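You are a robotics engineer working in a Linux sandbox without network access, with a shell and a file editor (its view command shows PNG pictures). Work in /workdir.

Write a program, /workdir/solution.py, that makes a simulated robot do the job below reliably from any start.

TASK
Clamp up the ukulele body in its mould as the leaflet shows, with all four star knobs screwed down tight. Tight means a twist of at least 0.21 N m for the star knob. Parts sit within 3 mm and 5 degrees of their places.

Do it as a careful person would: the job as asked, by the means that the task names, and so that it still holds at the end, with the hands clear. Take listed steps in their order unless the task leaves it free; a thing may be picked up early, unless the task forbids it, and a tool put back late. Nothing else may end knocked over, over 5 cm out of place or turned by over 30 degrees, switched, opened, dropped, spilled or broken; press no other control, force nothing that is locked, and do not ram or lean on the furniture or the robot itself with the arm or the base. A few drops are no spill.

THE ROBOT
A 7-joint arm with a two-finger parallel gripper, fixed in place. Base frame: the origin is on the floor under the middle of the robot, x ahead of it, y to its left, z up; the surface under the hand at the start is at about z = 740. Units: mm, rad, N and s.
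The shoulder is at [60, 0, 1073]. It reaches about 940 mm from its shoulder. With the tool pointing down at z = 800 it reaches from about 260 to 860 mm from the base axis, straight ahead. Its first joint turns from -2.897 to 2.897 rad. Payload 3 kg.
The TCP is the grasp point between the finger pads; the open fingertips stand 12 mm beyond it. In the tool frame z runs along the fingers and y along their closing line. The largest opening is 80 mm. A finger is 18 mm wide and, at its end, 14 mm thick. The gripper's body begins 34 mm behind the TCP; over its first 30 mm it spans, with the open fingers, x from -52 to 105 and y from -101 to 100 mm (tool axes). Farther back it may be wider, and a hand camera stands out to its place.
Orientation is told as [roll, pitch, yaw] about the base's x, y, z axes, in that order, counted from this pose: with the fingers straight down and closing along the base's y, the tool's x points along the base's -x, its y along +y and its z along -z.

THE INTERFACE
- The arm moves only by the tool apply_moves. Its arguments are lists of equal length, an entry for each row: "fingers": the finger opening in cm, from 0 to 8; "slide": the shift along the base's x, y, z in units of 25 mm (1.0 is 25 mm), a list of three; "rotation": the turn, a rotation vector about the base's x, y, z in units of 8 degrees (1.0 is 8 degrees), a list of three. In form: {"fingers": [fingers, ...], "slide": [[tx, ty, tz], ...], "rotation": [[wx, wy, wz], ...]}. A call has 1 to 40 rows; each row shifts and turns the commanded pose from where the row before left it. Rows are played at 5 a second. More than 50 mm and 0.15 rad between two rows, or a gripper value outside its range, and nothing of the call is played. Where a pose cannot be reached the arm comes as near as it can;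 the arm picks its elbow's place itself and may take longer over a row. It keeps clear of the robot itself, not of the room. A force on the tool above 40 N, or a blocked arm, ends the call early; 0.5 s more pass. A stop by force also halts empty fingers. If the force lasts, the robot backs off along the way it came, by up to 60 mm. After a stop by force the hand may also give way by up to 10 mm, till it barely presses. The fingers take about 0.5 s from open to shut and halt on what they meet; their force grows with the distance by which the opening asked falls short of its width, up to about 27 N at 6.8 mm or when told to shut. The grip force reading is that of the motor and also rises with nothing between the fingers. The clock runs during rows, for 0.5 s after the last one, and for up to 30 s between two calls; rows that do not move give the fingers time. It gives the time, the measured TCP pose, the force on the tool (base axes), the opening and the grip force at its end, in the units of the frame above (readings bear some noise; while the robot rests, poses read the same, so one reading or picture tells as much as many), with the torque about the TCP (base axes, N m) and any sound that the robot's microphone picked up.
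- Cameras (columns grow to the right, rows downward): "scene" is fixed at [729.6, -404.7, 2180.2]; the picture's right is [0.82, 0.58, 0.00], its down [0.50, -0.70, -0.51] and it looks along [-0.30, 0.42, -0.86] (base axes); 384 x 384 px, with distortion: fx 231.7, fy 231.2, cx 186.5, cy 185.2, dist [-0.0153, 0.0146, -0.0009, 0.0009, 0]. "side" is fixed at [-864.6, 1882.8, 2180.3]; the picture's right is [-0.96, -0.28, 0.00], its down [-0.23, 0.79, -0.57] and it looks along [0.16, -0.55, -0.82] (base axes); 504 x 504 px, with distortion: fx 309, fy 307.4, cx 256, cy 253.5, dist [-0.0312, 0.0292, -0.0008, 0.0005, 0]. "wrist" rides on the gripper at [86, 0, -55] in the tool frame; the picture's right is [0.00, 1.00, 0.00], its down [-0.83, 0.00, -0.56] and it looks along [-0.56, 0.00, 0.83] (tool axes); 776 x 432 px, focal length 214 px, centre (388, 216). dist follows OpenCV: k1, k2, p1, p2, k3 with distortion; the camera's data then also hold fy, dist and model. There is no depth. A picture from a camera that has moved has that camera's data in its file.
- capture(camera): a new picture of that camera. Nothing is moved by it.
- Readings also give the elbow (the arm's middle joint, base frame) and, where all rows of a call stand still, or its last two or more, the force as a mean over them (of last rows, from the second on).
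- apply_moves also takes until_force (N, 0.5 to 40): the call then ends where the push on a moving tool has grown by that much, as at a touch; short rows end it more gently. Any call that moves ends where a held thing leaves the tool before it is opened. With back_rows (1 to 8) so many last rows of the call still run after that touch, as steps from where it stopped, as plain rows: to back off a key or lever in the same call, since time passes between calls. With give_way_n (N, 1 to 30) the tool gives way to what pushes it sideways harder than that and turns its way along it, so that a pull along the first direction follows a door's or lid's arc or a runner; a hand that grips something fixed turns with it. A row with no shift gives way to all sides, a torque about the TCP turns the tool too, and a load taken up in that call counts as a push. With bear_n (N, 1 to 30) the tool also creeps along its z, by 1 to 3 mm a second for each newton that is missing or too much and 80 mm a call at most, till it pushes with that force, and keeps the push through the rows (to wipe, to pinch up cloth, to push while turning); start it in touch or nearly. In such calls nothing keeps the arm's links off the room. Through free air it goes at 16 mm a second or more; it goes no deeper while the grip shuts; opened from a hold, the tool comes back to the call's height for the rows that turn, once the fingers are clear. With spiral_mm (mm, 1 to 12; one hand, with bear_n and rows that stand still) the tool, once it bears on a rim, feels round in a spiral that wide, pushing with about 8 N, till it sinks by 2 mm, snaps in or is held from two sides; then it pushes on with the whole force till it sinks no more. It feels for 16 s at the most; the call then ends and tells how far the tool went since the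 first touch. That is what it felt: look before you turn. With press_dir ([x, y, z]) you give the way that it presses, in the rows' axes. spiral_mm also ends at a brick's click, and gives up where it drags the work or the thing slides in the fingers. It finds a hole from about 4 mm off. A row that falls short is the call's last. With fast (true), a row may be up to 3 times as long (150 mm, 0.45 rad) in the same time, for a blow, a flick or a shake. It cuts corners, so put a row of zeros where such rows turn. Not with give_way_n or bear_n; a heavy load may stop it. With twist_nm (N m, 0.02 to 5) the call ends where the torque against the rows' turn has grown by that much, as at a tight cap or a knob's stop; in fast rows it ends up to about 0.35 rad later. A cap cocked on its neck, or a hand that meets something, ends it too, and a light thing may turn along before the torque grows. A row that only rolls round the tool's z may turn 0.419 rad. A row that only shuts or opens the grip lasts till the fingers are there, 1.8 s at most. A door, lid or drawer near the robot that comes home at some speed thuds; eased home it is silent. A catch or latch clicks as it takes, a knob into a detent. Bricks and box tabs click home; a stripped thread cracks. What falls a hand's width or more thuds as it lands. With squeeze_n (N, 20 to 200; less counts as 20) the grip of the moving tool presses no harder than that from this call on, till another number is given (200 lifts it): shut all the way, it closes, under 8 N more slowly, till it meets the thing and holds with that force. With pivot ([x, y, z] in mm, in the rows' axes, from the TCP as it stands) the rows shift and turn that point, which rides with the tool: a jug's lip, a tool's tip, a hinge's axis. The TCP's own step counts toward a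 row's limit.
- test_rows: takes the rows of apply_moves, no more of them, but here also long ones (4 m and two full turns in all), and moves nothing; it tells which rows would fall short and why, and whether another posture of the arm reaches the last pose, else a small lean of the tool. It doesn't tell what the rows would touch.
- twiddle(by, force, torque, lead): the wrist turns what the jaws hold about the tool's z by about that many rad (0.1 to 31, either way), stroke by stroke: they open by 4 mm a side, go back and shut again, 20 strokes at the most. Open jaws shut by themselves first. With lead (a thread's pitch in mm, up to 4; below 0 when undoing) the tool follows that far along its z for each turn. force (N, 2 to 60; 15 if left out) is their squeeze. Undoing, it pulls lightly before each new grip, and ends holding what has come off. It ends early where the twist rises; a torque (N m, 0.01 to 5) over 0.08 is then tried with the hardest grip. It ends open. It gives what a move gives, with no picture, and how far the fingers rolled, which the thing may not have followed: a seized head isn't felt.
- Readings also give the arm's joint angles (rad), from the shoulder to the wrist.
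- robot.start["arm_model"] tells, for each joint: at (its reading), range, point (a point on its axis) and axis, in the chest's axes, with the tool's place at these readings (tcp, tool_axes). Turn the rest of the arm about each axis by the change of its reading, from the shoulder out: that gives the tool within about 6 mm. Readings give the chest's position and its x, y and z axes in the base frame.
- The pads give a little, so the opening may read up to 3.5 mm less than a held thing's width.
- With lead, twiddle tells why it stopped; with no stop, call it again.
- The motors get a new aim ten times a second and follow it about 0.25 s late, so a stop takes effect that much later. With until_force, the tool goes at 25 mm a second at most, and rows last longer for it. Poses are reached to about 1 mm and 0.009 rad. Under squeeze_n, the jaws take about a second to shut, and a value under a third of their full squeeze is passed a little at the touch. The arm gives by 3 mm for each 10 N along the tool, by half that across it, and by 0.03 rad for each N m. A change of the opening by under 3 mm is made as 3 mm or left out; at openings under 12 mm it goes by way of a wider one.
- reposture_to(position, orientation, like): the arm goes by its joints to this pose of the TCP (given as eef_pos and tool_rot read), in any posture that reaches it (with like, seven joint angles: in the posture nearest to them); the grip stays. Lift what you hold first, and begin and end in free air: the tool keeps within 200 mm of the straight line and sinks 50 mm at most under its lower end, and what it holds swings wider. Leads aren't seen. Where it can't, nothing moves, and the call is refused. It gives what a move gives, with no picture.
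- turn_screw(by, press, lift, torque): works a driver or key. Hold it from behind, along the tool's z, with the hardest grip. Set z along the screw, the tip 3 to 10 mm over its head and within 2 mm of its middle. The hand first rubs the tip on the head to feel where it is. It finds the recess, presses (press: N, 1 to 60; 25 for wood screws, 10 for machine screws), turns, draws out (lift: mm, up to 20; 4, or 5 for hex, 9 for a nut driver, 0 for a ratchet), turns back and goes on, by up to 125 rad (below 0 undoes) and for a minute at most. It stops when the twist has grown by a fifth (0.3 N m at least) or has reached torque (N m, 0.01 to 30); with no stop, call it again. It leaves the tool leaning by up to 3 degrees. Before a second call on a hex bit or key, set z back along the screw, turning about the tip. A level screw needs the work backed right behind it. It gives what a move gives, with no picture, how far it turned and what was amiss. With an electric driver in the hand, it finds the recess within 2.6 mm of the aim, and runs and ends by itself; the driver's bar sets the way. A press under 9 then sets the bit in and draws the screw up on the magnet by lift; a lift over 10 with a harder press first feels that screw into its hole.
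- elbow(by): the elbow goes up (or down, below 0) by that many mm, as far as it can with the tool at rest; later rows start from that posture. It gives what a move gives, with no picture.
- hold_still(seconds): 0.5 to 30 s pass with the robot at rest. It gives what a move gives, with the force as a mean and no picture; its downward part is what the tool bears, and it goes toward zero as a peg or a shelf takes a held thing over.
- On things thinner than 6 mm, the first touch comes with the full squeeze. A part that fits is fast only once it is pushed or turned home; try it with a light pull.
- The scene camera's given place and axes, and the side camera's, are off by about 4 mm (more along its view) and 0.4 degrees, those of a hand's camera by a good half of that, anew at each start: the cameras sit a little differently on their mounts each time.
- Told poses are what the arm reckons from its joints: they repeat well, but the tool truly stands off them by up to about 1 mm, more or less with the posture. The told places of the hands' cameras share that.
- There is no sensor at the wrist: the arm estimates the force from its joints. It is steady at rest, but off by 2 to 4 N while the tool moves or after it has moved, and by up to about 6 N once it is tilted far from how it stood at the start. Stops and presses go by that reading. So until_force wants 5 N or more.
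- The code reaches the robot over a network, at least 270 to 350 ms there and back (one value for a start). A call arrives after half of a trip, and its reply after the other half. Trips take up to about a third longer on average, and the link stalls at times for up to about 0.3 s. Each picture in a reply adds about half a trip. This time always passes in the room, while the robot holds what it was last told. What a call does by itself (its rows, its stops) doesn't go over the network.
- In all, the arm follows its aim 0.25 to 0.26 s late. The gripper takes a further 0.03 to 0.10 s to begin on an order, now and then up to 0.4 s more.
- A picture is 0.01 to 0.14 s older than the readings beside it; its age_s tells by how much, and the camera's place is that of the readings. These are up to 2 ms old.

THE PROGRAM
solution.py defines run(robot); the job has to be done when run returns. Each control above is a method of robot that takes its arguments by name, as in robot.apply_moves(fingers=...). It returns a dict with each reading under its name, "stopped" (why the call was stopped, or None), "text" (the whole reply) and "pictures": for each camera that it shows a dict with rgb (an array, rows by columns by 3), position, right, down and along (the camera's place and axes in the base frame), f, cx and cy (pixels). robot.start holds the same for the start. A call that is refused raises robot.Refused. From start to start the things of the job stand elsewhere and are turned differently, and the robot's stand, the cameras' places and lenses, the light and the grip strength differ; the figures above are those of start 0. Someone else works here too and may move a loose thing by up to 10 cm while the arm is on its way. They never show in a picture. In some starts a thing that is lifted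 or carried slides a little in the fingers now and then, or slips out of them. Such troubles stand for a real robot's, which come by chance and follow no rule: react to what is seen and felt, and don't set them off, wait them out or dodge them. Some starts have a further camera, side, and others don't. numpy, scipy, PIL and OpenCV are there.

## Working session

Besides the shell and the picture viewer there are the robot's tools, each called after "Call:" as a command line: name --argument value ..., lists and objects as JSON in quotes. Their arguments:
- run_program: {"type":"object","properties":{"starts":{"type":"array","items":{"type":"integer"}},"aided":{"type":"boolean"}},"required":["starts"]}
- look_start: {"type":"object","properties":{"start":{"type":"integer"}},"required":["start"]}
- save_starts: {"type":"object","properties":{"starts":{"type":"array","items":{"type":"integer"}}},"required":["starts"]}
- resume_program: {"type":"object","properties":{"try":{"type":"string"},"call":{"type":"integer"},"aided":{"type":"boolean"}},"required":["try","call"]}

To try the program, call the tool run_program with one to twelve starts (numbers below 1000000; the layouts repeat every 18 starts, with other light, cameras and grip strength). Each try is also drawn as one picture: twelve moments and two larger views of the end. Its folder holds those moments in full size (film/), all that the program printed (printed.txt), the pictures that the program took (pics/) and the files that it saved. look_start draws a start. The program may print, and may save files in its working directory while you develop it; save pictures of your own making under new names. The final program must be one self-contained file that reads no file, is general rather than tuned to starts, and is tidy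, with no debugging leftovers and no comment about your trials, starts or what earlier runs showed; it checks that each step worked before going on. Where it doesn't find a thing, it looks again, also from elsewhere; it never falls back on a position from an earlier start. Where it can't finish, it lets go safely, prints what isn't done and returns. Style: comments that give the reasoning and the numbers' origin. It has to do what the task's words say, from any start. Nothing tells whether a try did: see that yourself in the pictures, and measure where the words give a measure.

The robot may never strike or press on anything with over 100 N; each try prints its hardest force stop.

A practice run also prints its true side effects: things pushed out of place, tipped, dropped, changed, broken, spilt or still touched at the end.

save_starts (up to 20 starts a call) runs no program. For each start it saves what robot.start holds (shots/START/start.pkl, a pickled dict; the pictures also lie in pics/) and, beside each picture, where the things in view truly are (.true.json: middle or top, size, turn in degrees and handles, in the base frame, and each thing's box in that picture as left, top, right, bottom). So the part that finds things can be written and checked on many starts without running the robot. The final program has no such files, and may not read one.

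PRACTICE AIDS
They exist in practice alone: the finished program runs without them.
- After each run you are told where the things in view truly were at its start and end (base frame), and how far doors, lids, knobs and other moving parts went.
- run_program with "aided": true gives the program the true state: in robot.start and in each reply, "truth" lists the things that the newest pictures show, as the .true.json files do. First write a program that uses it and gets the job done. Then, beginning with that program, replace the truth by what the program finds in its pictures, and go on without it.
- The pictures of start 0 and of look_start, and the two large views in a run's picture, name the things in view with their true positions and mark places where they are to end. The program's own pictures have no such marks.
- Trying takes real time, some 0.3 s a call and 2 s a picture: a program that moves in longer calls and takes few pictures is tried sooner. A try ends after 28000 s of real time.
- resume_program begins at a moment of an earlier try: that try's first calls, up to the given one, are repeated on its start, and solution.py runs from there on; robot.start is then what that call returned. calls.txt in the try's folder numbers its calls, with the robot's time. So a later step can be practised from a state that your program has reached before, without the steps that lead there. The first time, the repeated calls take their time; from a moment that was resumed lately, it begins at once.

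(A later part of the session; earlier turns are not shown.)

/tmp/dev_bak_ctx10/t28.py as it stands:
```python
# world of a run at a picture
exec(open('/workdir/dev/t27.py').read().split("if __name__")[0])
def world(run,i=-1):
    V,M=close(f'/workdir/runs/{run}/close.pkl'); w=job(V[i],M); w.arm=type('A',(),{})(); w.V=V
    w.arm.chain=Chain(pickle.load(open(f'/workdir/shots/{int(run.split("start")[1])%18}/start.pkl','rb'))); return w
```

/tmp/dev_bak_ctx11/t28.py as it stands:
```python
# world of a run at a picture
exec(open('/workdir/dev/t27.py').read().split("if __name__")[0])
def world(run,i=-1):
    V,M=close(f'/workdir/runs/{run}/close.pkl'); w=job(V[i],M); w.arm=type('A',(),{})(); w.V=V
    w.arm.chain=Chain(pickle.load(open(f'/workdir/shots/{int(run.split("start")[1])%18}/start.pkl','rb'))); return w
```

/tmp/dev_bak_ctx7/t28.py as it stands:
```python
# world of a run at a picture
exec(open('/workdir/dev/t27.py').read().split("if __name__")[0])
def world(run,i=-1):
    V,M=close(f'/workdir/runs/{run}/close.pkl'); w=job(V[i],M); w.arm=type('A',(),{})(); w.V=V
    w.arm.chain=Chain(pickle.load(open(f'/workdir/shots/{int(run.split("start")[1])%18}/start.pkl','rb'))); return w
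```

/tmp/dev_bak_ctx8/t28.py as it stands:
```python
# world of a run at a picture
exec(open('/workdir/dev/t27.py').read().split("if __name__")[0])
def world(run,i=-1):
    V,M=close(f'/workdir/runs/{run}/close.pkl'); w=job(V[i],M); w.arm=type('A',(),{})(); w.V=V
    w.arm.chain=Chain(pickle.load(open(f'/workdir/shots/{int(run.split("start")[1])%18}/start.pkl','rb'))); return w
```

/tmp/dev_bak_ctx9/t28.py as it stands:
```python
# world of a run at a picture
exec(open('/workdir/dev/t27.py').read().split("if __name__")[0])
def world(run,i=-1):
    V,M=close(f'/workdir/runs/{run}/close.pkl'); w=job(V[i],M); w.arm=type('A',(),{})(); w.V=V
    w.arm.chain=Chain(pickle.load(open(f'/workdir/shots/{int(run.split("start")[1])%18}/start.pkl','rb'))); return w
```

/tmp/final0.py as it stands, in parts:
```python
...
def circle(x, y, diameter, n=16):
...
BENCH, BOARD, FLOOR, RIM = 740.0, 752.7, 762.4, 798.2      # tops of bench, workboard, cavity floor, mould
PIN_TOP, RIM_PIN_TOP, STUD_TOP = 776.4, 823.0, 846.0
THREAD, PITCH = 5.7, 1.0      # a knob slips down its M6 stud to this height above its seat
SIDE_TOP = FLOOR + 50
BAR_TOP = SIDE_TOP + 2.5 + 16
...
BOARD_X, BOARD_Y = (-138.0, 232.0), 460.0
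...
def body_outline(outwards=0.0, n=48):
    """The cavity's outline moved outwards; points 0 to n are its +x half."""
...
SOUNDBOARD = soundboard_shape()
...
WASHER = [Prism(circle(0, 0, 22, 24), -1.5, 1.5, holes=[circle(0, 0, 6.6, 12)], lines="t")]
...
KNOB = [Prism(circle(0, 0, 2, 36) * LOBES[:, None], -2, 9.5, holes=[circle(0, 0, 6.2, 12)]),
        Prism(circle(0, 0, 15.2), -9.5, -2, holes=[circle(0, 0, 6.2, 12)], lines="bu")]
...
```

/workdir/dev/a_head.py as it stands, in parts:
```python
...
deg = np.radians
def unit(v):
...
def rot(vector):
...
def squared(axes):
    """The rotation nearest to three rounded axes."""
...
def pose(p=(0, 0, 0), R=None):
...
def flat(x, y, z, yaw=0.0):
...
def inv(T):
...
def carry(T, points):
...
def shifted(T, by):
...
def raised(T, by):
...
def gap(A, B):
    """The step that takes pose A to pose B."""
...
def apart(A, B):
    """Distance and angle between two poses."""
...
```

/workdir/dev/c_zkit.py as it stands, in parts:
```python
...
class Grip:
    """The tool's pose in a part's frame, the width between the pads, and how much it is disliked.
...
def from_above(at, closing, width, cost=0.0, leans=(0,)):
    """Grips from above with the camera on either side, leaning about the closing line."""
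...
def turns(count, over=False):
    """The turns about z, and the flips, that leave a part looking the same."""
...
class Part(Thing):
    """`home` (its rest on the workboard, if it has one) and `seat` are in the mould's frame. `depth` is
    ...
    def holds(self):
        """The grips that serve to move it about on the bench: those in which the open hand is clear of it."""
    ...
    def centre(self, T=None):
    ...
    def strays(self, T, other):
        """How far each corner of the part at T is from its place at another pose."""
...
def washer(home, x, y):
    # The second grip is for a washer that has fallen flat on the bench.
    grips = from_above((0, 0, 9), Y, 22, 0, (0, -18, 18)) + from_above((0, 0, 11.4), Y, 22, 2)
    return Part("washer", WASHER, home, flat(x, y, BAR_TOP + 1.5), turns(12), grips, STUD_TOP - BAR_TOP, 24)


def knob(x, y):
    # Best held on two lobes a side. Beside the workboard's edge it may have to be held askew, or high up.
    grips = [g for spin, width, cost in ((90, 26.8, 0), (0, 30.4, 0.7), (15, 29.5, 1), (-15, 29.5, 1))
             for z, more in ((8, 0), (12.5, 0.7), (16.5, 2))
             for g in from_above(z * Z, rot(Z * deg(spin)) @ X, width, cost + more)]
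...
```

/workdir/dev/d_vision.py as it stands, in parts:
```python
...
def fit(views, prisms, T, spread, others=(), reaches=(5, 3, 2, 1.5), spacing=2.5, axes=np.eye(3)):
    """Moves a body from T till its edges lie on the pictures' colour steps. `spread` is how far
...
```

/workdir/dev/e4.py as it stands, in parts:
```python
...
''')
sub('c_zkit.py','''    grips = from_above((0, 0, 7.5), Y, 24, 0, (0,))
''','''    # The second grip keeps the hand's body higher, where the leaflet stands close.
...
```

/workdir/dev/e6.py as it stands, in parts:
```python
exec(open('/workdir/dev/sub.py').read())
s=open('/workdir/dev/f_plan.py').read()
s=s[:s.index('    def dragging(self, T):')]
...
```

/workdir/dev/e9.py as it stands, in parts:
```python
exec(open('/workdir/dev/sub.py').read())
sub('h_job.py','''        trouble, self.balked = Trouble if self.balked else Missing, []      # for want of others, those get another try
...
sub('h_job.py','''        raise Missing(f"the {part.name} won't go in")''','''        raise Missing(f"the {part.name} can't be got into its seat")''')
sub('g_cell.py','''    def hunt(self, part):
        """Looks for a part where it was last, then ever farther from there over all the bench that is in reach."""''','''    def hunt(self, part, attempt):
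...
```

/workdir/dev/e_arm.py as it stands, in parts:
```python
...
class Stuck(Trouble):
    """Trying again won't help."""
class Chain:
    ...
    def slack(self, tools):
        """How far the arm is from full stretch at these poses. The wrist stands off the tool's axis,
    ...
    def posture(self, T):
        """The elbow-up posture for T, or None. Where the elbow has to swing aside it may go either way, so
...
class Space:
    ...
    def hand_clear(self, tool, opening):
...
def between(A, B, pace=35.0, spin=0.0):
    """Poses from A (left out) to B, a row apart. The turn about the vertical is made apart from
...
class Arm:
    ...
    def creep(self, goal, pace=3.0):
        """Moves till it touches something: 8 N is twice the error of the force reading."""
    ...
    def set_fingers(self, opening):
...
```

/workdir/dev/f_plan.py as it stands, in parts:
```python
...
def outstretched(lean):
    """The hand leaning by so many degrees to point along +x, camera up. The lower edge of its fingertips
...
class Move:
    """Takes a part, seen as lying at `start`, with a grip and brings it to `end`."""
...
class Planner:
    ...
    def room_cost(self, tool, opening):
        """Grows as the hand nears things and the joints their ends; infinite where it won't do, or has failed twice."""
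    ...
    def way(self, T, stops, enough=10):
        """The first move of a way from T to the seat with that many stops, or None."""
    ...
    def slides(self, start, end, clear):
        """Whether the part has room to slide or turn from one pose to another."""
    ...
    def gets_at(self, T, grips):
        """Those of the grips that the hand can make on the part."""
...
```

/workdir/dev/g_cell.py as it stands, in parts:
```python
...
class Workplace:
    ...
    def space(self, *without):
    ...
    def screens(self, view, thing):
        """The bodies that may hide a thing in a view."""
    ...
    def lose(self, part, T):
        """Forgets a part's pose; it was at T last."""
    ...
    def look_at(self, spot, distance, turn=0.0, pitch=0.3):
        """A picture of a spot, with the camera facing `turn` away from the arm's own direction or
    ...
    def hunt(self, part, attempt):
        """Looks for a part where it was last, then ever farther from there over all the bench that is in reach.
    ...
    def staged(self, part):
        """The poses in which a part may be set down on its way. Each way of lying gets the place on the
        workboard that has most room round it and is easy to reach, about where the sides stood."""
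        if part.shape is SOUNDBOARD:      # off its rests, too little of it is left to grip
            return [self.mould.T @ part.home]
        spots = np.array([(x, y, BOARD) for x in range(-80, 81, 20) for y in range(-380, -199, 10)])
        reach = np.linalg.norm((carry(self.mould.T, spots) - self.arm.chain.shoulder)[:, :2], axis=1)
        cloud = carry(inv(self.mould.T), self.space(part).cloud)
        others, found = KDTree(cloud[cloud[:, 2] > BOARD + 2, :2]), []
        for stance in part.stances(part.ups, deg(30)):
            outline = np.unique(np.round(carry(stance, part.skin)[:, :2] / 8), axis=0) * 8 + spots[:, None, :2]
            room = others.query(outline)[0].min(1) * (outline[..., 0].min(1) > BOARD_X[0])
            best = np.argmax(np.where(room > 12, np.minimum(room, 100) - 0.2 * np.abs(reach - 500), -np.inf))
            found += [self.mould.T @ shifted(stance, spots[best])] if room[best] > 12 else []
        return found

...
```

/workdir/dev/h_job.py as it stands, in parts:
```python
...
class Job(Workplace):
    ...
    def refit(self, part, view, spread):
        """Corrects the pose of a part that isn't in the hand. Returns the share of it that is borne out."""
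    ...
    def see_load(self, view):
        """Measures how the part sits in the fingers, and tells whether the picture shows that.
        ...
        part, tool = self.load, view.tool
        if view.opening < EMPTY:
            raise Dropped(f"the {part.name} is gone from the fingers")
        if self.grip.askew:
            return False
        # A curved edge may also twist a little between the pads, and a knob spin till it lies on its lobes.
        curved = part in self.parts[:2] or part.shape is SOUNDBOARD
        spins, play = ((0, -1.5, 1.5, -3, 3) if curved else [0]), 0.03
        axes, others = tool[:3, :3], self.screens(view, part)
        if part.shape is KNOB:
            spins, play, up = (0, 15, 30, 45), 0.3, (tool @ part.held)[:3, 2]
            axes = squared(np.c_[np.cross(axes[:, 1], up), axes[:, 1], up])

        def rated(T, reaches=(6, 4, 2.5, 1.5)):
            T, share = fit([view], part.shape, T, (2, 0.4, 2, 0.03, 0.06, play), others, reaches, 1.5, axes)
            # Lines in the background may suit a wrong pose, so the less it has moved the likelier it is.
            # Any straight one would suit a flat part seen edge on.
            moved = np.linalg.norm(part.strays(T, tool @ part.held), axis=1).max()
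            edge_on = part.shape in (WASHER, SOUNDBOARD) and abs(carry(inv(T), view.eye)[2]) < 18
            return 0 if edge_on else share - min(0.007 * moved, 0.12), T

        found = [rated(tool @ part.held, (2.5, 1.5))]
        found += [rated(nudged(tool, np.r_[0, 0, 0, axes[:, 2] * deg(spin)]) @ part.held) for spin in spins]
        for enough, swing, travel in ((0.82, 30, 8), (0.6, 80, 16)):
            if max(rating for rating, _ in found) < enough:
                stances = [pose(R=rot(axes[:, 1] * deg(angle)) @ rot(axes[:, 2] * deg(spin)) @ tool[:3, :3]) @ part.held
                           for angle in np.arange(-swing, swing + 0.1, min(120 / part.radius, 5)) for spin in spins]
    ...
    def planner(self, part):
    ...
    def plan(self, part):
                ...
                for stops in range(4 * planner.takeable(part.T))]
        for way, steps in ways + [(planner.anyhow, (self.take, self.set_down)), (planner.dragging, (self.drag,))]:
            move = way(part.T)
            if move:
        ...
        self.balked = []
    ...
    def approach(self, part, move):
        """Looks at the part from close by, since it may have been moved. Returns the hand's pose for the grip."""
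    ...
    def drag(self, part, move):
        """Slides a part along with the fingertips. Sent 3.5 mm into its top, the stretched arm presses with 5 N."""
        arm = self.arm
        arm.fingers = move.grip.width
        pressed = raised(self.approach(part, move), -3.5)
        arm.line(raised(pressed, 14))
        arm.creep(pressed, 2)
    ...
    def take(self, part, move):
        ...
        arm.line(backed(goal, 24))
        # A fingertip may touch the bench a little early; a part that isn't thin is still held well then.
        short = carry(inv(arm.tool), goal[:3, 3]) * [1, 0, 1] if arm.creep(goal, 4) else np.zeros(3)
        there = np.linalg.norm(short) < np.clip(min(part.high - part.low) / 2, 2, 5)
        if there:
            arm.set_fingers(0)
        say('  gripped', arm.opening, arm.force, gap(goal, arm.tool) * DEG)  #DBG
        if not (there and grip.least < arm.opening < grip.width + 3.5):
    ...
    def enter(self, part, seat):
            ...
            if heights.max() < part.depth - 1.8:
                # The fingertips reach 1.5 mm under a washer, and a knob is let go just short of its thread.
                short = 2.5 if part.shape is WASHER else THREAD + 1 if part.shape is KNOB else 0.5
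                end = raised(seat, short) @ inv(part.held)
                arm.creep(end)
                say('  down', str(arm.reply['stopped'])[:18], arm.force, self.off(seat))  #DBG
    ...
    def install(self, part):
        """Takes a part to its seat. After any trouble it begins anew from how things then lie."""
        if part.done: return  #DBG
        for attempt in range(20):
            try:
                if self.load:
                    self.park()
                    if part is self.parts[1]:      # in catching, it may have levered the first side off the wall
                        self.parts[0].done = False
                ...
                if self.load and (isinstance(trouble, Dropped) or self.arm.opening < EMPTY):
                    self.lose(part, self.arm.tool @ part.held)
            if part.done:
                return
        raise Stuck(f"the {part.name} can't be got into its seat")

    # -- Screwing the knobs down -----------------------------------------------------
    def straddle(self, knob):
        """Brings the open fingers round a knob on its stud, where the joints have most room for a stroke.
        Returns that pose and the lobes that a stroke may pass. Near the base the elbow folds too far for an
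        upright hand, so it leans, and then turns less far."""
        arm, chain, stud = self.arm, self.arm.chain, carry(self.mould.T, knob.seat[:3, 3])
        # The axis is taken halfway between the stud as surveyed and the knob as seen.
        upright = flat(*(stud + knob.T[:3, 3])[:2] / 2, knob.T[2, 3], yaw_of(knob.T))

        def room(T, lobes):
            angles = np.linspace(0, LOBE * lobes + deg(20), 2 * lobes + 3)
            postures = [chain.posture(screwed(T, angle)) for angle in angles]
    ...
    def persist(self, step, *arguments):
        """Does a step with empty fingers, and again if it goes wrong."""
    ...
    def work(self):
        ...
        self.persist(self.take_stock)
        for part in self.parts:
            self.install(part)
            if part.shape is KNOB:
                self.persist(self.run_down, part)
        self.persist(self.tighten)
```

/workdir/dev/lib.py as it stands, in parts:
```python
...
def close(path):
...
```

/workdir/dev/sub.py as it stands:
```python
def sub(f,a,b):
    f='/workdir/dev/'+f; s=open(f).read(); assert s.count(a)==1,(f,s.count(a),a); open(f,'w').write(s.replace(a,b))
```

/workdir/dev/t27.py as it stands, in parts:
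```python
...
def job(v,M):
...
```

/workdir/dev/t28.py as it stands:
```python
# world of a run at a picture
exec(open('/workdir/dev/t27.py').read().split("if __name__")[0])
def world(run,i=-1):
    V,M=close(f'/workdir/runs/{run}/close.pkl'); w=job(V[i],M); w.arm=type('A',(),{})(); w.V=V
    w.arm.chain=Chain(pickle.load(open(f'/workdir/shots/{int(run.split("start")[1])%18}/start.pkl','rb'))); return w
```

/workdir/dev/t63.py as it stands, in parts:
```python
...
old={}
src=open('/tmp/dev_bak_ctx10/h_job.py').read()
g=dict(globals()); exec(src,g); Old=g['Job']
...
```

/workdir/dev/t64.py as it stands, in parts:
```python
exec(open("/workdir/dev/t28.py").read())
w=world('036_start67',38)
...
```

```bash
cd /workdir; cat > /tmp/p1.py <<'EOF'
exec(open('/workdir/dev/sub.py').read())
sub('h_job.py','''        axes, others = tool[:3, :3], self.screens(view, part)
        if part.shape is KNOB:
            spins, play, up = (0, 15, 30, 45), 0.3, (tool @ part.held)[:3, 2]
            axes = squared(np.c_[np.cross(axes[:, 1], up), axes[:, 1], up])

        def rated(T, reaches=(6, 4, 2.5, 1.5)):
            T, share = fit([view], part.shape, T, (2, 0.4, 2, 0.03, 0.06, play), others, reaches, 1.5, axes)
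            # Lines in the background may suit a wrong pose, so the less it has moved the likelier it is.
            # Any straight one would suit a flat part seen edge on.
            moved = np.linalg.norm(part.strays(T, tool @ part.held), axis=1).max()
            edge_on = part.shape in (WASHER, SOUNDBOARD) and abs(carry(inv(T), view.eye)[2]) < 18
            return 0 if edge_on else share - min(0.007 * moved, 0.12), T

        found = [rated(tool @ part.held, (2.5, 1.5))]
''','''        before, closing, along, slide = tool @ part.held, tool[:3, 1], tool[:3, 2], 2
        if part.shape is KNOB:
            spins, play, along = (0, 15, 30, 45), 0.3, before[:3, 2]
        if part.shape is WASHER:      # the fingers hide its width, so its distance can't be seen and is kept
            along, slide = unit(before[:3, 3] - view.eye), 0.2
        axes, others = squared(np.c_[np.cross(closing, along), closing, along]), self.screens(view, part)

        def rated(T, reaches=(6, 4, 2.5, 1.5)):
            if part.shape is WASHER:
                T = shifted(T, along * (along @ (before - T)[:3, 3]))
            T, share = fit([view], part.shape, T, (2, 0.4, slide, 0.03, 0.06, play), others, reaches, 1.5, axes)
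            # Lines in the background may suit a wrong pose, so the less it has moved the likelier it is.
            # Any straight one would suit a flat part seen edge on.
            moved = np.linalg.norm(part.strays(T, before), axis=1).max()
            edge_on = part.shape in (WASHER, SOUNDBOARD) and abs(carry(inv(T), view.eye)[2]) < 18
            return 0 if edge_on else share - min(0.007 * moved, 0.12), T

        found = [rated(before, (2.5, 1.5))]
''')
sub('h_job.py','''        # A fingertip may touch the bench a little early; a part that isn't thin is still held well then.
        short = carry(inv(arm.tool), goal[:3, 3]) * [1, 0, 1] if arm.creep(goal, 4) else np.zeros(3)
        there = np.linalg.norm(short) < np.clip(min(part.high - part.low) / 2, 2, 5)
        if there:
            arm.set_fingers(0)
''','''        # A fingertip may touch the bench a little early; a part that isn't thin is still held well then.
        there = not arm.creep(goal, 4) or apart(goal, arm.tool)[0] < np.clip(min(part.high - part.low) / 2, 2, 5)
        if there:
            arm.set_fingers(0)
        short = carry(inv(arm.tool), goal[:3, 3]) * [1, 0, 1]
''')
sub('h_job.py','''                # The fingertips reach 1.5 mm under a washer, and a knob is let go just short of its thread.
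                short = 2.5 if part.shape is WASHER else THREAD + 1 if part.shape is KNOB else 0.5
                end = raised(seat, short) @ inv(part.held)
''','''                # A knob is let go just short of its thread, and a washer before the fingertips, which reach
                # under it, press on the bar: that would lever up the bar's other end.
                under = -carry(inv(part.held), [(-9, 0, 12), (9, 0, 12)])[:, 2].min()
                short = max(under - 0.3, 2) if part.shape is WASHER else THREAD + 1 if part.shape is KNOB else 0.5
                end = raised(seat, short) @ inv(part.held)
''')
sub('h_job.py','''        if part.done: return  #DBG
        for attempt in range(20):
            try:
''','''        for attempt in range(20):
            if part.done:
                return
            try:
''')
sub('h_job.py','''                    self.lose(part, self.arm.tool @ part.held)
            if part.done:
                return
        raise Stuck(f"the {part.name} can't be got into its seat")
''','''                    self.lose(part, self.arm.tool @ part.held)
        if not part.done:
            raise Stuck(f"the {part.name} can't be got into its seat")

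    def confirm(self, washer):
        """Looks at a washer again before a knob hides it, and puts it back if it has come off its stud."""
        for turn in (0.4, -0.4, 1.2):
            view = self.look_at(washer.centre(), 130, turn, 0.45)
            if view and self.refit(washer, view, (1, 1, 0.3, 0.005, 0.005, 0.005)) > 0.55:
                washer.T = self.mould.T @ washer.seat
                return
            washer.T = self.mould.T @ washer.seat
        washer.done = False
        self.lose(washer, washer.T)
        self.install(washer)
''')
sub('h_job.py','''        for part in self.parts:
            self.install(part)
            if part.shape is KNOB:
                self.persist(self.run_down, part)
        self.persist(self.tighten)
''','''        washers, knobs = self.parts[-8:-4], self.parts[-4:]
        for part in self.parts[:-4]:
            self.install(part)
        for washer in washers:
            self.persist(self.confirm, washer)
        for knob in knobs:
            self.install(knob)
            self.persist(self.run_down, knob)
        self.persist(self.tighten)
''')
sub('c_zkit.py','''    # The second grip is for a washer that has fallen flat on the bench.
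    grips = from_above((0, 0, 9), Y, 22, 0, (0, -18, 18)) + from_above((0, 0, 11.4), Y, 22, 2)
    return Part("washer", WASHER, home, flat(x, y, BAR_TOP + 1.5), turns(12), grips, STUD_TOP - BAR_TOP, 24)
''','''    grips = from_above((0, 0, 9), Y, 22, 0, (0, -18, 18))
    # Flat on the bench it is held by the last 2 mm of the pads, whose lower corner then stands 0.9 mm above
    # the bench and `off` its middle. The more the hand has to lean, the less of the rim is left to hold.
    for lean, off, cost in ((0, 9, 2), (0, 15.5, 3), (4, 12, 5), (8, 8, 5), (16, 3, 5), (26, 2, 7)):
        R = rot(Y * deg(lean))
        grips += [Grip(np.array([off, 0, -0.6]) + R @ [-9, 0, 12], side * Y, 22, R @ -Z, cost) for side in (1, -1)]
    return Part("washer", WASHER, home, flat(x, y, BAR_TOP + 1.5), turns(24), grips, STUD_TOP - BAR_TOP, 24)
''')
sub('g_cell.py','''        others, found = KDTree(cloud[cloud[:, 2] > BOARD + 2, :2]), []
''','''        others = KDTree(cloud[cloud[:, 2] > BOARD + 2, :2])
        found = [self.mould.T @ part.home] if part.shape is WASHER else []      # on its post it is easier to take
''')
EOF
python3 /tmp/p1.py; cat dev/lib.py | head -30; cat dev/build.sh
cat > dev/t70.py <<'EOF'
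# in-hand washer pictures with the present see_load
exec(open('/workdir/dev/t27.py').read().split("if __name__")[0])
DEG=np.array([1,1,1,57.3,57.3,57.3]); np.set_printoptions(precision=1,suppress=True)
import glob
def say(*a): pass
for run in sys.argv[1:]:
    V,M=close(f'/workdir/runs/{run}/close.pkl'); out=[]
    for i,v in enumerate(V):
        w=job(v,M); part=w.load
        if part is None or part.shape is not WASHER or v.opening<5: continue
        if V[i-1].opening<22 and V[i-1].opening>5: continue
        w.grip=part.grips[0]; h=part.held; w.arm=type('A',(),{'opening':0})(); ok=w.see_load(v)
        g=gap(h,part.held)*DEG; out.append(f'{i+1}:{g[0]:.1f},{g[2]:.1f},{g[4]:.0f}{"" if ok else "!"}')
    print(run,' '.join(out))
EOF
python3 dev/t70.py 045_start126 045_start132 045_start130 036_start62 036_start63 036_start68 034_start54 034_start40 035_start42 035_start53 035_start44
```

```text
import time
import glob,os,pickle,sys,json
_g=globals(); say=print; import numpy as np; DEG=np.array([1,1,1,57.3,57.3,57.3])
for _f in sorted(glob.glob('/workdir/dev/[a-w]_*.py')):
    exec(compile(open(_f).read(),_f,'exec'),_g)
np.set_printoptions(precision=2,suppress=True,linewidth=170)
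def tool_of(r): return pose(r['eef_pos'],Rotation.from_euler('xyz',r['tool_rot']).as_matrix()@DOWN)
def load(path):
    L=pickle.load(open(path,'rb')); mount=Mount(L[0]['pic'],tool_of(L[0]['r']))
    V=[View(l['pic'],tool_of(l['r']),l['r']['opening'],mount) for l in L]
    for v,l in zip(V,L): v.truth=l.get('truth')
    return V
def grid(ims,n):
    ims=list(ims)
    while len(ims)%n: ims.append(ims[0]*0)
    return np.vstack([np.hstack(ims[k:k+n]) for k in range(0,len(ims),n)])
def show(v,C,w,h,s,bodies=(),gamma=.7,others=(),past_hand=True,spacing=2.0,pts=None,text=None):
    c=v.project(np.array(C,float))
    M=np.array([[1/s,0,c[0]-w/2/s],[0,1/s,c[1]-h/2/s]])
    im=cv2.warpAffine(np.ascontiguousarray(v.rgb[:,:,::-1]),M,(w,h),flags=cv2.INTER_CUBIC|cv2.WARP_INVERSE_MAP)
    im=(255*(im/255.)**gamma).astype(np.uint8)
    def dot(p,col):
        q=(p-c)*s+[w/2,h/2]
        if np.all(np.abs(q)<1e4): cv2.circle(im,tuple(int(x) for x in np.round(q*16)),16,col,-1,cv2.LINE_AA,4)
    for k,(b,T) in enumerate(bodies):
        e=Edges(v,b,T,list(others)+[x for j,x in enumerate(bodies) if j!=k],spacing,past_hand)
        for p in e.pixels: dot(p,(0,255,0))
    if pts is not None:
        for p in v.project(pts): dot(p,(255,0,255))
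    if text: cv2.putText(im,str(text),(3,14),0,.5,(0,255,255),1,cv2.LINE_AA)
#!/bin/bash
cd /workdir; cat dev/[a-w]_*.py "$@" > solution.py; python3 -m py_compile solution.py
045_start126 89:-0.1,-0.1,-4 96:1.0,1.5,-5 101:0.2,0.3,-1 105:1.4,2.0,-2
045_start132 115:-0.2,-0.2,-2 119:0.4,0.5,-0 130:-1.2,-1.5,1 138:-0.2,-0.2,-1 146:-0.2,-0.2,-2
045_start130 67:-0.4,-0.5,-1 71:-0.3,-0.5,-1 76:-0.4,-0.6,-1 80:-0.0,-0.0,-1
036_start62 71:-0.2,-0.3,-2 75:0.5,0.7,-3 81:-0.7,-0.9,-1 85:0.5,0.6,-5
036_start63 75:-0.6,-0.7,-1 79:-0.2,-0.3,-1 83:-0.1,-0.1,-1 89:-0.6,-0.7,-1
036_start68 80:-0.7,-0.9,-0 84:-0.4,-0.5,-1 92:-0.6,-0.8,-5 106:-0.2,-0.2,-0 110:0.1,0.1,1
034_start54 80:-0.5,-0.7,-1 84:-0.3,-0.5,-1 89:0.1,0.1,-1 93:-0.1,-0.2,-1
034_start40 68:0.0,0.0,-3 75:0.7,0.9,-2 79:-0.4,-0.6,-0 83:-0.3,-0.4,-1 88:-0.2,-0.2,-0
035_start42 68:-0.1,-0.1,-0 72:-0.4,-0.5,-1 76:-0.5,-0.7,-1 86:-0.3,-0.4,-1 90:-0.2,-0.2,-1
035_start53 69:-1.0,-1.4,-3
035_start44 96:0.0,-0.0,-0 100:0.6,0.8,-3 104:0.1,0.1,-0 108:0.7,0.9,-2
```

```bash
cd /workdir; cat > dev/t71.py <<'EOF'
# coverage of fallen washers
exec(open('/workdir/dev/t28.py').read())
def say(*a): pass
run,pic=sys.argv[1],int(sys.argv[2]); w=world(run,pic); M=w.mould.T; rng=np.random.default_rng(0)
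k=int(sys.argv[3]); part=w.parts[k]; w.load=None
for j,p in enumerate(w.parts[:15]):
    p.T=M@(p.seat if j<k else p.home); p.done=j<k
def place(x,y):
    pts=np.array([x,y])+circle(0,0,21.5,24); 
    sp=w.space(part); c=carry(inv(M),sp.cloud); near=c[np.linalg.norm(c[:,:2]-[x,y],axis=1)<10.9]
    lev=BOARD if x>BOARD_X[0] else BENCH
    if abs(x)<114 and abs(y)<148: lev=RIM
    o=body_outline(-2)
    if cv2.pointPolygonTest(o.astype(np.float32),(float(x),float(y)),False)>0: lev=SIDE_TOP+2.5
    if np.hypot(x,y+44)<22: return None
    if abs(x)<110 and min(abs(y-56),abs(y+74))<9: lev=BAR_TOP
    if len(near) and near[:,2].max()>lev+.6: return None
    return M@flat(x,y,lev+1.5,0)
xs=[-150,-129.2,-106,-90,-60,-24,0,24,60,90,106,129.2,140,180]; ys=[230,190,175,168,163.2,141,125,100,79.5,56,32,0,-25,-50,-74,-98,-130]
print('     ',' '.join(f'{x:5.0f}' for x in xs)); t0=time.time(); n=0
for y in ys:
    row=[]
    for x in xs:
        T=place(x,y)
        if T is None: row.append('    .'); continue
        part.T=T@flat(0,0,0,rng.uniform(-.13,.13)*int(sys.argv[4])); P=w.planner(part); n+=1
        for stops in range(2):
            m=P.way(part.T,stops)
            if m: break
        row.append(f'{part.grips.index(m.grip)//2:3d}/{stops}' if m else '  ---')
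    print(f'{y:5.0f}',' '.join(row),flush=True)
print((time.time()-t0)/n)
EOF
(python3 dev/t71.py 045_start142 84 14 1 > /tmp/o1 2>&1 &) ; python3 dev/t71.py 045_start126 111 14 1; sleep 5; cat /tmp/o1
```

```text
       -150  -129  -106   -90   -60   -24     0    24    60    90   106   129   140   180
  230   6/0   7/0   7/0   7/0   7/0     .   7/0   7/0     .   7/0   7/0   7/0   7/0   7/0
  190   7/0   7/0   7/0   7/0   7/0   7/0   7/0   7/0   7/0   7/0   7/0   7/0   7/0   7/0
  175   5/0   7/0   7/0   7/0   7/0   7/0   7/0   7/0   7/0   7/0   7/0   7/0   7/0   7/0
  168   6/0   7/0   7/0   7/0   7/0   6/0   ---   7/0   6/0   6/0   6/0   7/0   7/0   7/0
  163   6/0   7/0   ---   ---   ---   ---   ---   ---   ---   ---   6/0   7/0   7/0   7/0
  141   6/0   ---   7/0   7/0   7/0   5/0     .   5/0   8/0   7/0   7/0   5/0   7/0   7/0
  125   6/0   ---   7/0   7/0   7/0     .     .     .   7/0   7/0   7/0   ---   7/0   7/0
  100   ---   ---   7/0   6/0   7/0   7/0   7/0   7/0   7/0   5/0   7/0   ---   ---   3/1
   80   ---   ---   ---     .   7/0   7/0   7/0   7/0   7/0     .   4/1   ---     .     .
   56   ---   ---     .     .   2/0   2/0   2/0   2/0   2/0     .     .   ---     .     .
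   32   ---   ---   ---     .   7/0   7/0   7/0   7/0   7/0     .   4/1   ---   ---   5/0
    0   ---   ---   7/0   7/0     .   7/0   7/0   7/0     .   7/0   7/0   ---   8/0   7/0
  -25   ---   ---   8/0   7/0     .   7/0     .   7/0     .   7/0   7/0   ---   ---   7/0
  -50   ---   ---   8/0   ---     .   7/0     .   7/0     .   5/0   7/0   ---   ---   ---
  -74   ---   ---     .   2/0   2/0   2/0   2/0   2/0   2/0     .     .   ---     .     .
  -98   ---   ---   8/0   6/0     .   7/0   7/0   7/0     .   4/1   7/0   ---   ---   4/1
 -130   ---   ---   7/0   7/0   7/0   ---     .   ---   7/0   7/0   7/0   ---   7/0   7/0
1.9075493181453032
       -150  -129  -106   -90   -60   -24     0    24    60    90   106   129   140   180
  230   3/0   7/0   7/0   7/0   7/0     .   7/0   7/0     .   6/0   7/0   7/0   7/0   7/0
  190   7/0   7/0   7/0   7/0   7/0   7/0   7/0   7/0   7/0   7/0   7/0   7/0   7/0   7/0
  175   5/0   7/0   7/0   7/0   7/0   7/0   7/0   7/0   7/0   7/0   7/0   7/0   7/0   7/0
  168   6/0   7/0   7/0   7/0   7/0   6/0   ---   7/0   6/0   6/0   6/0   7/0   7/0   7/0
  163   3/0   7/0   ---   ---   ---   ---   ---   ---   ---   ---   6/0   7/0   7/0   7/0
  141   6/0   5/0   7/0   7/0   6/0   5/0     .   5/0   7/0   7/0   6/0   5/0   7/0   7/0
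  125   6/0   ---   7/0   7/0   6/0     .     .     .   7/0   7/0   6/0   ---   7/0   7/0
  100   5/0   ---   6/0   5/0   6/0   7/0   7/0   7/0   7/0   3/0   7/0   ---   ---   3/0
   80   ---   ---   4/0     .   7/0   7/0   5/0   7/0   5/0     .   4/0   ---     .     .
   56   ---   ---     .     .   1/0   1/0   1/0   1/0   1/0     .     .   ---     .     .
   32   ---   ---   4/0     .   7/0   7/0   7/0   7/0   6/0     .   4/0   ---   ---   3/0
    0   5/0   ---   6/0   7/0     .   7/0   7/0   7/0     .   7/0   7/0   ---   8/0   7/0
  -25   6/0   ---   7/0   7/0     .   7/0     .   6/0     .   7/0   7/0   ---   ---   7/0
  -50   ---   ---   6/0   5/0     .   5/0     .   7/0     .   5/0   7/0   ---   ---   ---
  -74   ---   ---     .   2/0   1/0   1/0   1/0   1/0   1/0     .     .   ---     .     .
  -98   ---   ---   6/0   5/0     .   3/0   6/0   7/0     .   4/0   6/0   ---   ---   4/0
 -130   6/0   ---   7/0   7/0   7/0   ---     .   ---   7/0   7/0   7/0   ---   7/0   7/0
1.5515918042145522
```

```bash
cd /workdir; python3 dev/mkstate.py 045_start142 84 14; cat dev/old_drag.txt | head -30; cat > dev/x12.py <<'EOF'

def main(w):
    arm=w.arm; part=w.parts[14]; M=w.mould.T
    T=M@flat(26.1,163.2,754.2); part.T=T
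    hand=pose(1.5*Z-5*X,outstretched(36))@pose((9,0,-12))
    local=flat(0,0,0,-np.pi/2)@hand
    grip=Grip(local[:3,3],local[:3,1],0,local[:3,2])
    say('clear',w.space(part).hand_clear(T@grip.T,0),arm.chain.posture(T@grip.T))
    w.drag(part,Move(0,grip,T,shifted(T,M[:3,:3]@[0,35,0])))
    w.hunt(part,0)
    w.install(part)
EOF
dev/build.sh dev/x4.py dev/xs.py dev/x12.py
```

```text
call 370

    def dragging(self, T, opening):
        """For a long part that lies crosswise and too far out for any grip: the hand's pose with both
        fingertips on its top, and the part's poses on a way that brings an end of it within reach."""
        part, chain = self.part, self.chain
        if part.high[0] - part.low[0] < opening + 28 or np.abs(T[2, 1:3]).max() < 0.995:
            return None
        across = np.cross(T[:3, 0], Z)
        across *= np.sign(across @ (T[:3, 3] - chain.shoulder))
        # The hand leans as far out as gains reach, and touches with the lower edge of its fingertips.
        R = rot(Z * np.arctan2(across[1], across[0])) @ rot(Y * deg(-46)) @ rot(Z * np.pi) @ DOWN
        hand = pose([*T[:2, 3], carry(T, part.skin)[:, 2].max()] - R @ [-9, 0, 12], R)
        grips = (part.twins[:, None] @ np.array([grip.T for grip in part.holds])).reshape(-1, 4, 4)
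        _, rolled, down = (T @ grips)[:, 2, :3].T
        grips = grips[(np.abs(rolled) < 0.1) & (down < -0.69) & (self.space.over_ground(T @ grips, hand_boxes(40)) > 1)]
        steps = itertools.product(range(-90, 91, 10), range(-90, 91, 10), deg(np.arange(-60, 61, 15)))
        ends = [(chain.slack(end @ grips).max(initial=-np.inf), end)
                for end in (nudged(T, np.r_[x, y, 0, 0, 0, turn]) for x, y, turn in steps)]
        for slack, end in sorted(ends, key=lambda found: -found[0]):
            way = between(T, end, 6)
            if (slack > chain.slack(T @ grips).max(initial=np.inf * -1) + 10 and chain.slack(np.array(way) @ inv(T) @ hand).min() > 5
                    and all(self.space.thing_clear(part, raised(P, 5)) > 4 for P in way[::-1])
                    and all(self.room_cost(P @ inv(T) @ hand, opening) < np.inf for P in way[::-4] + [T])):
                return hand, way
```

```bash
cd /workdir; python3 - <<'EOF'
exec(open('/workdir/dev/t28.py').read())
w=world('045_start142',84); part=w.parts[14]; M=w.mould.T
T=M@flat(26.1,163.2,754.2); part.T=T
for lean in (20,28,36,44):
  for a in (-90,-105,-120,-135,-75):
    hand=pose(1.5*Z-5*X,outstretched(lean))@pose((9,0,-12))
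    tool=T@flat(0,0,0,deg(a))@hand
    print(lean,a,round(w.space(part).hand_clear(tool,0),1),w.arm.chain.posture(tool))
EOF
```

```text
20 -90 0.0 [ 0.53  0.52  0.01  2.2  -0.51  0.67 -0.59]
20 -105 0.0 [ 0.49  0.54  0.05  2.16 -0.4   0.74 -0.44]
20 -120 -3.0 [ 0.45  0.55  0.07  2.12 -0.3   0.79 -0.28]
20 -135 -3.0 [ 0.41  0.56  0.09  2.1  -0.2   0.83 -0.13]
20 -75 -1.1 [ 0.56  0.5  -0.02  2.25 -0.62  0.58 -0.74]
28 -90 2.2 [ 0.57  0.56  0.02  2.13 -0.57  0.83 -0.52]
28 -105 0.9 [ 0.53  0.59  0.05  2.06 -0.44  0.92 -0.39]
28 -120 -5.0 [ 0.49  0.61  0.07  2.01 -0.32  0.99 -0.26]
28 -135 -5.0 [ 0.44  0.63  0.09  1.97 -0.21  1.03 -0.12]
28 -75 0.6 [ 0.61  0.53 -0.02  2.19 -0.72  0.72 -0.63]
36 -90 3.0 [ 0.61  0.61  0.02  2.04 -0.62  0.99 -0.46]
36 -105 1.8 [ 0.56  0.65  0.06  1.96 -0.48  1.1  -0.36]
36 -120 -5.0 [ 0.51  0.68  0.07  1.89 -0.34  1.17 -0.24]
36 -135 -5.0 [ 0.45  0.71  0.09  1.84 -0.22  1.22 -0.11]
36 -75 1.4 [ 0.66  0.57 -0.02  2.13 -0.78  0.87 -0.55]
44 -90 3.0 [ 0.65  0.67  0.02  1.95 -0.65  1.15 -0.43]
44 -105 1.7 [ 0.6   0.72  0.05  1.84 -0.5   1.27 -0.34]
44 -120 -5.0 [ 0.53  0.77  0.08  1.75 -0.36  1.36 -0.23]
44 -135 -5.0 [ 0.47  0.8   0.09  1.69 -0.23  1.42 -0.1 ]
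44 -75 1.9 [ 0.7   0.62 -0.01  2.07 -0.83  1.02 -0.49]
```

Call:
resume_program --try "045_start142" --call 370

```text
start 142: the program ran to its end; ended at 854 s after 36 calls; force stops 0; side effects: none; picture: runs/046_start142/film.png
truly, at the start (base frame, mm): bent side middle [477.0, -272.0, 778.0], turned -180.0 degrees; bent side middle [477.0, -158.0, 778.0], turned -180.0 degrees; neck block middle [637.0, -133.0, 778.0], turned 67.0 degrees; tail block middle [732.0, -325.0, 765.0], turned 101.0 degrees; waist spreader middle [707.0, -122.0, 765.0], turned 155.0 degrees; medium brace middle [625.0, -358.0, 766.0], turned -90.0 degrees; short brace middle [625.0, -275.0, 766.0], turned 0.0 degrees; long brace middle [445.0, -358.0, 766.0], turned -90.0 degrees; soundboard middle [510.0, 338.0, 768.0], turned 0.0 degrees; clamp bar middle [635.0, 70.0, 787.0], turned 0.0 degrees; clamp bar middle [687.0, 70.0, 787.0], turned 0.0 degrees; thick washer middle [420.0, 452.0, 764.0], turned -90.0 degrees; thick washer middle [490.0, 452.0, 764.0], turned -90.0 degrees; thick washer middle [560.0, 452.0, 764.0], turned -90.0 degrees; thick washer middle [630.0, 452.0, 764.0], turned -90.0 degrees; star knob middle [347.0, 459.0, 762.0], turned 61.0 degrees
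truly, at the end (base frame, mm): bent side middle [521.0, 70.0, 787.0], turned -90.0 degrees; bent side middle [435.0, 70.0, 787.0], turned -90.0 degrees; neck block middle [478.0, -31.0, 787.0], turned 91.0 degrees; tail block middle [478.0, 174.0, 787.0], turned 90.0 degrees; waist spreader middle [479.0, 43.0, 774.0], turned 90.0 degrees; soundboard middle [478.0, 69.0, 813.0], turned -90.0 degrees; clamp bar middle [478.0, 127.0, 822.0], turned -90.0 degrees; clamp bar middle [479.0, -4.0, 822.0], turned -90.0 degrees; thick washer middle [375.0, 126.0, 832.0], turned 109.0 degrees; thick washer middle [375.0, -4.0, 832.0], turned 89.0 degrees; body mould middle [478.0, 70.0, 800.0], turned -90.0 degrees; mould workboard middle [525.0, 70.0, 759.0], turned -90.0 degrees
truly, parts that move: care kit box right side turns from 90 (shut) to 0 (open) degrees: 0 at the start, 0 to 0 on the way, 0 at the end
```

```bash
cd /workdir; cut -c1-190 runs/046_start142/log.txt
```

```text
[0 c370 351s] clear 3.0 [ 0.61  0.61  0.02  2.04 -0.62  0.99 -0.46]
[1 c373 355s]   refit washer [-0.02  0.46 -0.18 -0.   -0.    0.21] 0.93
[1 c375 358s]    STOP apply_moves stopped in row 7: the force on the tool changed by as much as was asked; the commanded pose now lies on the row's line, as far along as the tool got [503.4,
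[1 c375 358s]   touch [-0.57  0.25  4.19  0.08  0.   -0.04]
[1 c376 362s]    STOP apply_moves stopped in row 6: the force on the tool changed by as much as was asked; the commanded pose now lies on the row's line, as far along as the tool got [506.3,
[1 c376 362s]   dragged [-0.4 -0.9 -2.6] [  2.31 -31.09   0.6    0.08  -0.     0.16] [ 0.44  0.63  0.2   2.02 -0.72  1.05 -0.4 ]
[1 c378 364s]   expected [ 25.98 198.19 754.2 ] [ 1.  0. -0.]
[1 c378 364s] hunt washer 0 [ 25.98 198.19 752.7 ]
[4 c387 374s] guesses [('wash', 0.96), ('wash', 0.22), ('wash', 0.19), ('wash', 0.18), ('wash', 0.17), ('wash', 0.15), ('wash', -0.03)]
[4 c387 374s] found washer 0.96 at [ 28.9 169.8 754.2] up [ 0. -0.  1.] x [1.   0.02 0.  ]
[4 c387 376s] plan washer stops 0 cost 11.48 grip [-2.34  0.   13.42] [0. 1. 0.] tilt [16. 16.]
[5 c390 379s]   refit washer [-0.16  0.37 -0.2  -0.01 -0.    0.05] 0.88
[5 c393 383s]   gripped 20.7 [-0.5 -0.4 -1.7] [ 0.09 -0.75 -0.12 -0.26 -0.12  0.04]
[6 c397 392s]   held [ 0.3  -0.06  0.07] [-0.45 -2.02 -0.28] 0.8 20.7
[6 c397 392s]   mould [ 0.25 -0.11  0.22] [-0.01 -0.01 -0.03] 0.97
[7 c401 397s]   held [-0.03  0.   -0.05] [-0.24 -0.02 -0.09] 0.75 20.7
[7 c401 397s]   enter 0 None [-0.9 -0.2 -1. ] heights -3.98 -3.88 [ 0.28  0.35 11.17  0.13 -0.15  0.08]
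[7 c402 398s]   down None [-0.1 -1.8 -1.6] [ 0.21  0.45  1.98  0.12 -0.27  0.08]
[8 c406 401s]   refit washer [-0.84  0.34 -0.19 -0.    0.    0.  ] 0.92
[8 c406 401s]   refit washer [-0.84 -0.11 -2.88 -0.48  0.47  0.07] 0.91
[8 c406 401s] == washer 0.92 0.91 [-0.84  0.34 -0.19 -0.    0.    0.  ] [-0.63  0.35 -0.9  -0.36  0.2   0.14]
```

```bash
cd /workdir; cat > /tmp/p2.py <<'EOF'
exec(open('/workdir/dev/sub.py').read())
sub('h_job.py','''        """Slides a part along with the fingertips. Sent 3.5 mm into its top, the stretched arm presses with 5 N."""
        arm = self.arm
        arm.fingers = move.grip.width
        pressed = raised(self.approach(part, move), -3.5)
''','''        """Slides a part along with the fingertips."""
        arm = self.arm
        arm.fingers = move.grip.width
        touching = self.approach(part, move)
        # Sent so far into its top, the arm presses with 5 to 10 N: it is softer when stretched out.
        pressed = raised(touching, -3.5 if arm.chain.slack(touching) < 80 else -1.5)
''')
sub('h_job.py','''        for way, steps in ways + [(planner.anyhow, (self.take, self.set_down)), (planner.dragging, (self.drag,))]:
''','''        ways += [(planner.anyhow, (self.take, self.set_down))]
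        for way, steps in ways + [(planner.dragging, (self.drag,)), (planner.pulling, (self.drag,))]:
''')
sub('c_zkit.py','''((0, 9, 2), (0, 15.5, 3), (4, 12, 5), (8, 8, 5), (16, 3, 5), (26, 2, 7))''','''((0, 9, 2), (0, 15.5, 3), (16, 3, 5), (8, 8, 6))''')
s=open('/workdir/dev/f_plan.py').read().rstrip('\n')+'''

    def pulling(self, T):
        """For a part that lies too close to something for any grip: a move that bears on its top with the
        edge of the shut fingertips and slides it into the open, or None."""
        part, headings = self.part, deg(np.arange(0, 360, 15))
        top = np.r_[part.centre(T)[:2], carry(T, part.skin)[:, 2].max()]
        tools = [flat(*top, heading) @ pose(-back * X, outstretched(lean)) @ pose((9, 0, -12))
                 for heading, back, lean in itertools.product(headings, (0, 3, 6), (12, 24, 36, 46))
                 if back < 0.6 * np.sort(part.high - part.low)[1] / 2]
        costs = [self.room_cost(tool, 0) for tool in tools]
        tools = [tools[k] for k in np.argsort(costs)[:20] if costs[k] < np.inf]
        ends = [shifted(T, length * rot(Z * heading) @ X) for length in (20, 40, 70) for heading in headings]
        grips = part.holds[::2 * (len(part.holds) // 80) + 1]      # a sample of them will do
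        eases = [len(self.gets_at(end, grips)) if tools and self.slides(T, end, -1) else 0 for end in ends]
        for k, tool in itertools.product(np.argsort(eases, kind="stable")[::-1], tools):
            local = inv(T) @ tool
            if eases[k] and all(self.room_cost(P @ local, 0) < np.inf for P in between(T, ends[k], 12)):
                return Move(0, Grip(local[:3, 3], local[:3, 1], 0, local[:3, 2]), T, ends[k])
'''
open('/workdir/dev/f_plan.py','w').write(s+'\n\n')
EOF
tail -c 100 dev/f_plan.py | od -c | tail -3; python3 /tmp/p2.py; cat dev/b_shape.py | sed -n 1,144p
```

```text
0000120       g   r   i   p   ,       T   ,       a   i   m   s   [   k
0000140   ]   )  \n  \n
0000144
# ----------------------------------------------------------------------------
# Shapes: every thing is a stack of prisms
# ----------------------------------------------------------------------------
def circle(x, y, diameter, n=16):
    a = np.arange(n) * 2 * np.pi / n
    return np.c_[x + diameter / 2 * np.cos(a), y + diameter / 2 * np.sin(a)]


def rectangle(x0, x1, y0, y1):
    return np.array([[x0, y0], [x1, y0], [x1, y1], [x0, y1]], float)


def anticlockwise(ring):
    ring = np.asarray(ring, float)
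    nxt = np.roll(ring, -1, 0)
    return ring if np.sum(ring[:, 0] * nxt[:, 1] - ring[:, 1] * nxt[:, 0]) > 0 else ring[::-1]


class Prism:
    """An outline with holes, drawn up from z0 to z1. `lines` names the edges worth
    looking for in a picture: t(op), b(ottom), u(pright)."""

    def __init__(self, outline, z0, z1, holes=(), lines="tbu"):
        rings = [anticlockwise(outline)] + [anticlockwise(h)[::-1] for h in holes]
        self.z0, self.z1, self.lines = z0, z1, lines
        self.a = np.vstack(rings)
        self.d = np.vstack([np.roll(r, -1, 0) - r for r in rings])
        self.length = np.linalg.norm(self.d, axis=1)
        self.normal = unit(self.d[:, ::-1] * [1, -1])
        first = np.cumsum([0] + [len(r) for r in rings])
        self.before = np.concatenate([np.roll(np.arange(len(r)), 1) + k for r, k in zip(rings, first)])
        self.sharp = np.sum(self.normal * self.normal[self.before], 1) < np.cos(deg(50))
        self.low, self.high = np.r_[self.a.min(0), z0], np.r_[self.a.max(0), z1]
        self.middle = (self.low + self.high) / 2

    def along_outline(self, spacing):
        ends = np.cumsum(self.length)
        count = max(4, int(ends[-1] / spacing))
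        s = (np.arange(count) + 0.5) * ends[-1] / count
        k = np.searchsorted(ends, s)
        return self.a[k] + self.d[k] * (1 - (ends[k] - s) / self.length[k])[:, None], k

    def edges(self, eye, spacing):
        """Points on the edges that face the eye, their directions, the way out of the
        body at each, and whether it lies on the contour (only one of its faces shows)."""
        facing = np.sum((eye[:2] - self.a) * self.normal, 1) > 0
        xy, k = self.along_outline(spacing)
        rows = [np.zeros((0, 10))]
        for letter, z, up in (("t", self.z1, 1), ("b", self.z0, -1)):
            if letter in self.lines:
                cap = (eye[2] - z) * up > 0
                one = np.ones(len(k))
                row = np.c_[xy, z * one, unit(self.d[k]), 0 * one, self.normal[k], up * one, facing[k] != cap]
                rows.append(row[facing[k] | cap])
        if "u" in self.lines:
            contour = facing != facing[self.before]
            count = max(2, int((self.z1 - self.z0) / spacing))
            z = self.z0 + (np.arange(count) + 0.5) / count * (self.z1 - self.z0)
            for i in np.flatnonzero(contour | (facing & self.sharp)):
                out = unit(self.normal[i] + self.normal[self.before[i]])
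                row = np.tile(np.r_[self.a[i], 0, Z, out, 0, contour[i]], (count, 1))
                row[:, 2] = z
                rows.append(row)
        return np.vstack(rows)

    def covers(self, xy):
        """Which points lie within the outline (even-odd rule)."""
        dy = xy[:, None, 1] - self.a[:, 1]
        across = (dy < 0) != (dy < self.d[:, 1])
        slope = self.d[:, 0] / np.where(self.d[:, 1] == 0, 1, self.d[:, 1])
        return np.sum(across & (xy[:, None, 0] < self.a[:, 0] + dy * slope), 1) % 2 == 1

    def depths(self, points):
        """How deep in the prism those of the points lie that are in it."""
        points = points[np.all((points > self.low) & (points < self.high), 1)]
        points = points[self.covers(points[:, :2])]
        away = points[:, None, :2] - self.a
        along = np.clip(np.sum(away * self.d, 2) / self.length ** 2, 0, 1)
        sideways = np.linalg.norm(away - along[..., None] * self.d, axis=2).min(1)
        return np.min([sideways, points[:, 2] - self.z0, self.z1 - points[:, 2]], 0)

    def hides(self, points, eye):
        """Which points the prism hides from the eye."""
        ray = eye - points
        ray[np.abs(ray) < 1e-9] = 1e-9
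        t0, t1 = (self.low - points) / ray, (self.high - points) / ray
        enter, leave = np.minimum(t0, t1).max(1), np.maximum(t0, t1).min(1)
        hidden = np.zeros(len(points), bool)
        near = np.flatnonzero((leave > np.maximum(enter, 0)) & (enter < 1))
        if len(near):
            p, r = points[near], ray[near]
            wx, wy = self.a[:, 0] - p[:, :1], self.a[:, 1] - p[:, 1:2]
            det = r[:, :1] * self.d[:, 1] - r[:, 1:2] * self.d[:, 0] + 1e-12
            t = (wx * self.d[:, 1] - wy * self.d[:, 0]) / det
            s = (wx * r[:, 1:2] - wy * r[:, :1]) / det
            z = p[:, 2:] + t * r[:, 2:]
            wall = (t > 0) & (t < 1) & (s >= 0) & (s <= 1) & (z > self.z0) & (z < self.z1)
            middle = (np.maximum(enter[near], 0) + np.minimum(leave[near], 1)) / 2
            hidden[near] = wall.any(1) | self.covers((p + r * middle[:, None])[:, :2])
        return hidden

    def skin(self, spacing=10.0):
        """Points all over the prism, by default closer together than a fingertip is wide."""
        xy = np.vstack([self.along_outline(min(spacing, 4))[0], self.a[self.sharp]])
        heights = np.linspace(self.z0, self.z1, int((self.z1 - self.z0) / spacing) + 2)
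        cell = min(spacing, 7)
        grid = np.mgrid[self.low[0]:self.high[0]:cell, self.low[1]:self.high[1]:cell].reshape(2, -1).T
        layers = [(xy, z) for z in heights] + [(grid[self.covers(grid)], z) for z in (self.z0, self.z1)]
        return np.vstack([np.c_[xy, np.full(len(xy), z)] for xy, z in layers])


def box(x0, x1, y0, y1, z0, z1, **more):
    return Prism(rectangle(x0, x1, y0, y1), z0, z1, **more)


def brick(dx, dy, dz, **more):
    return box(-dx / 2, dx / 2, -dy / 2, dy / 2, -dz / 2, dz / 2, **more)


def hidden_by(bodies, points, eye):
    """Which points any of the (prisms, pose) pairs hides from the eye."""
    hidden = np.zeros(len(points), bool)
    for prisms, T in bodies:
        back = inv(T)
        local, local_eye = carry(back, points), carry(back, eye)
        for prism in prisms:
            hidden |= prism.hides(local, local_eye)
    return hidden


class Thing:
    """A shape and the pose at which it was last seen or left (None where that isn't known).
    `screen` is the shape with which it hides other things; it is `done` when it is in its final place."""

    def __init__(self, name, shape, T=None, screen=None, done=False):
        self.name, self.shape, self.T, self.done = name, shape, T, done
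        self.screen = shape if screen is None else screen
        self.skin = np.vstack([prism.skin() for prism in shape])
        self.low, self.high = self.skin.min(0), self.skin.max(0)

    def bottom(self, T):
        return carry(T, self.skin)[:, 2].min()
```

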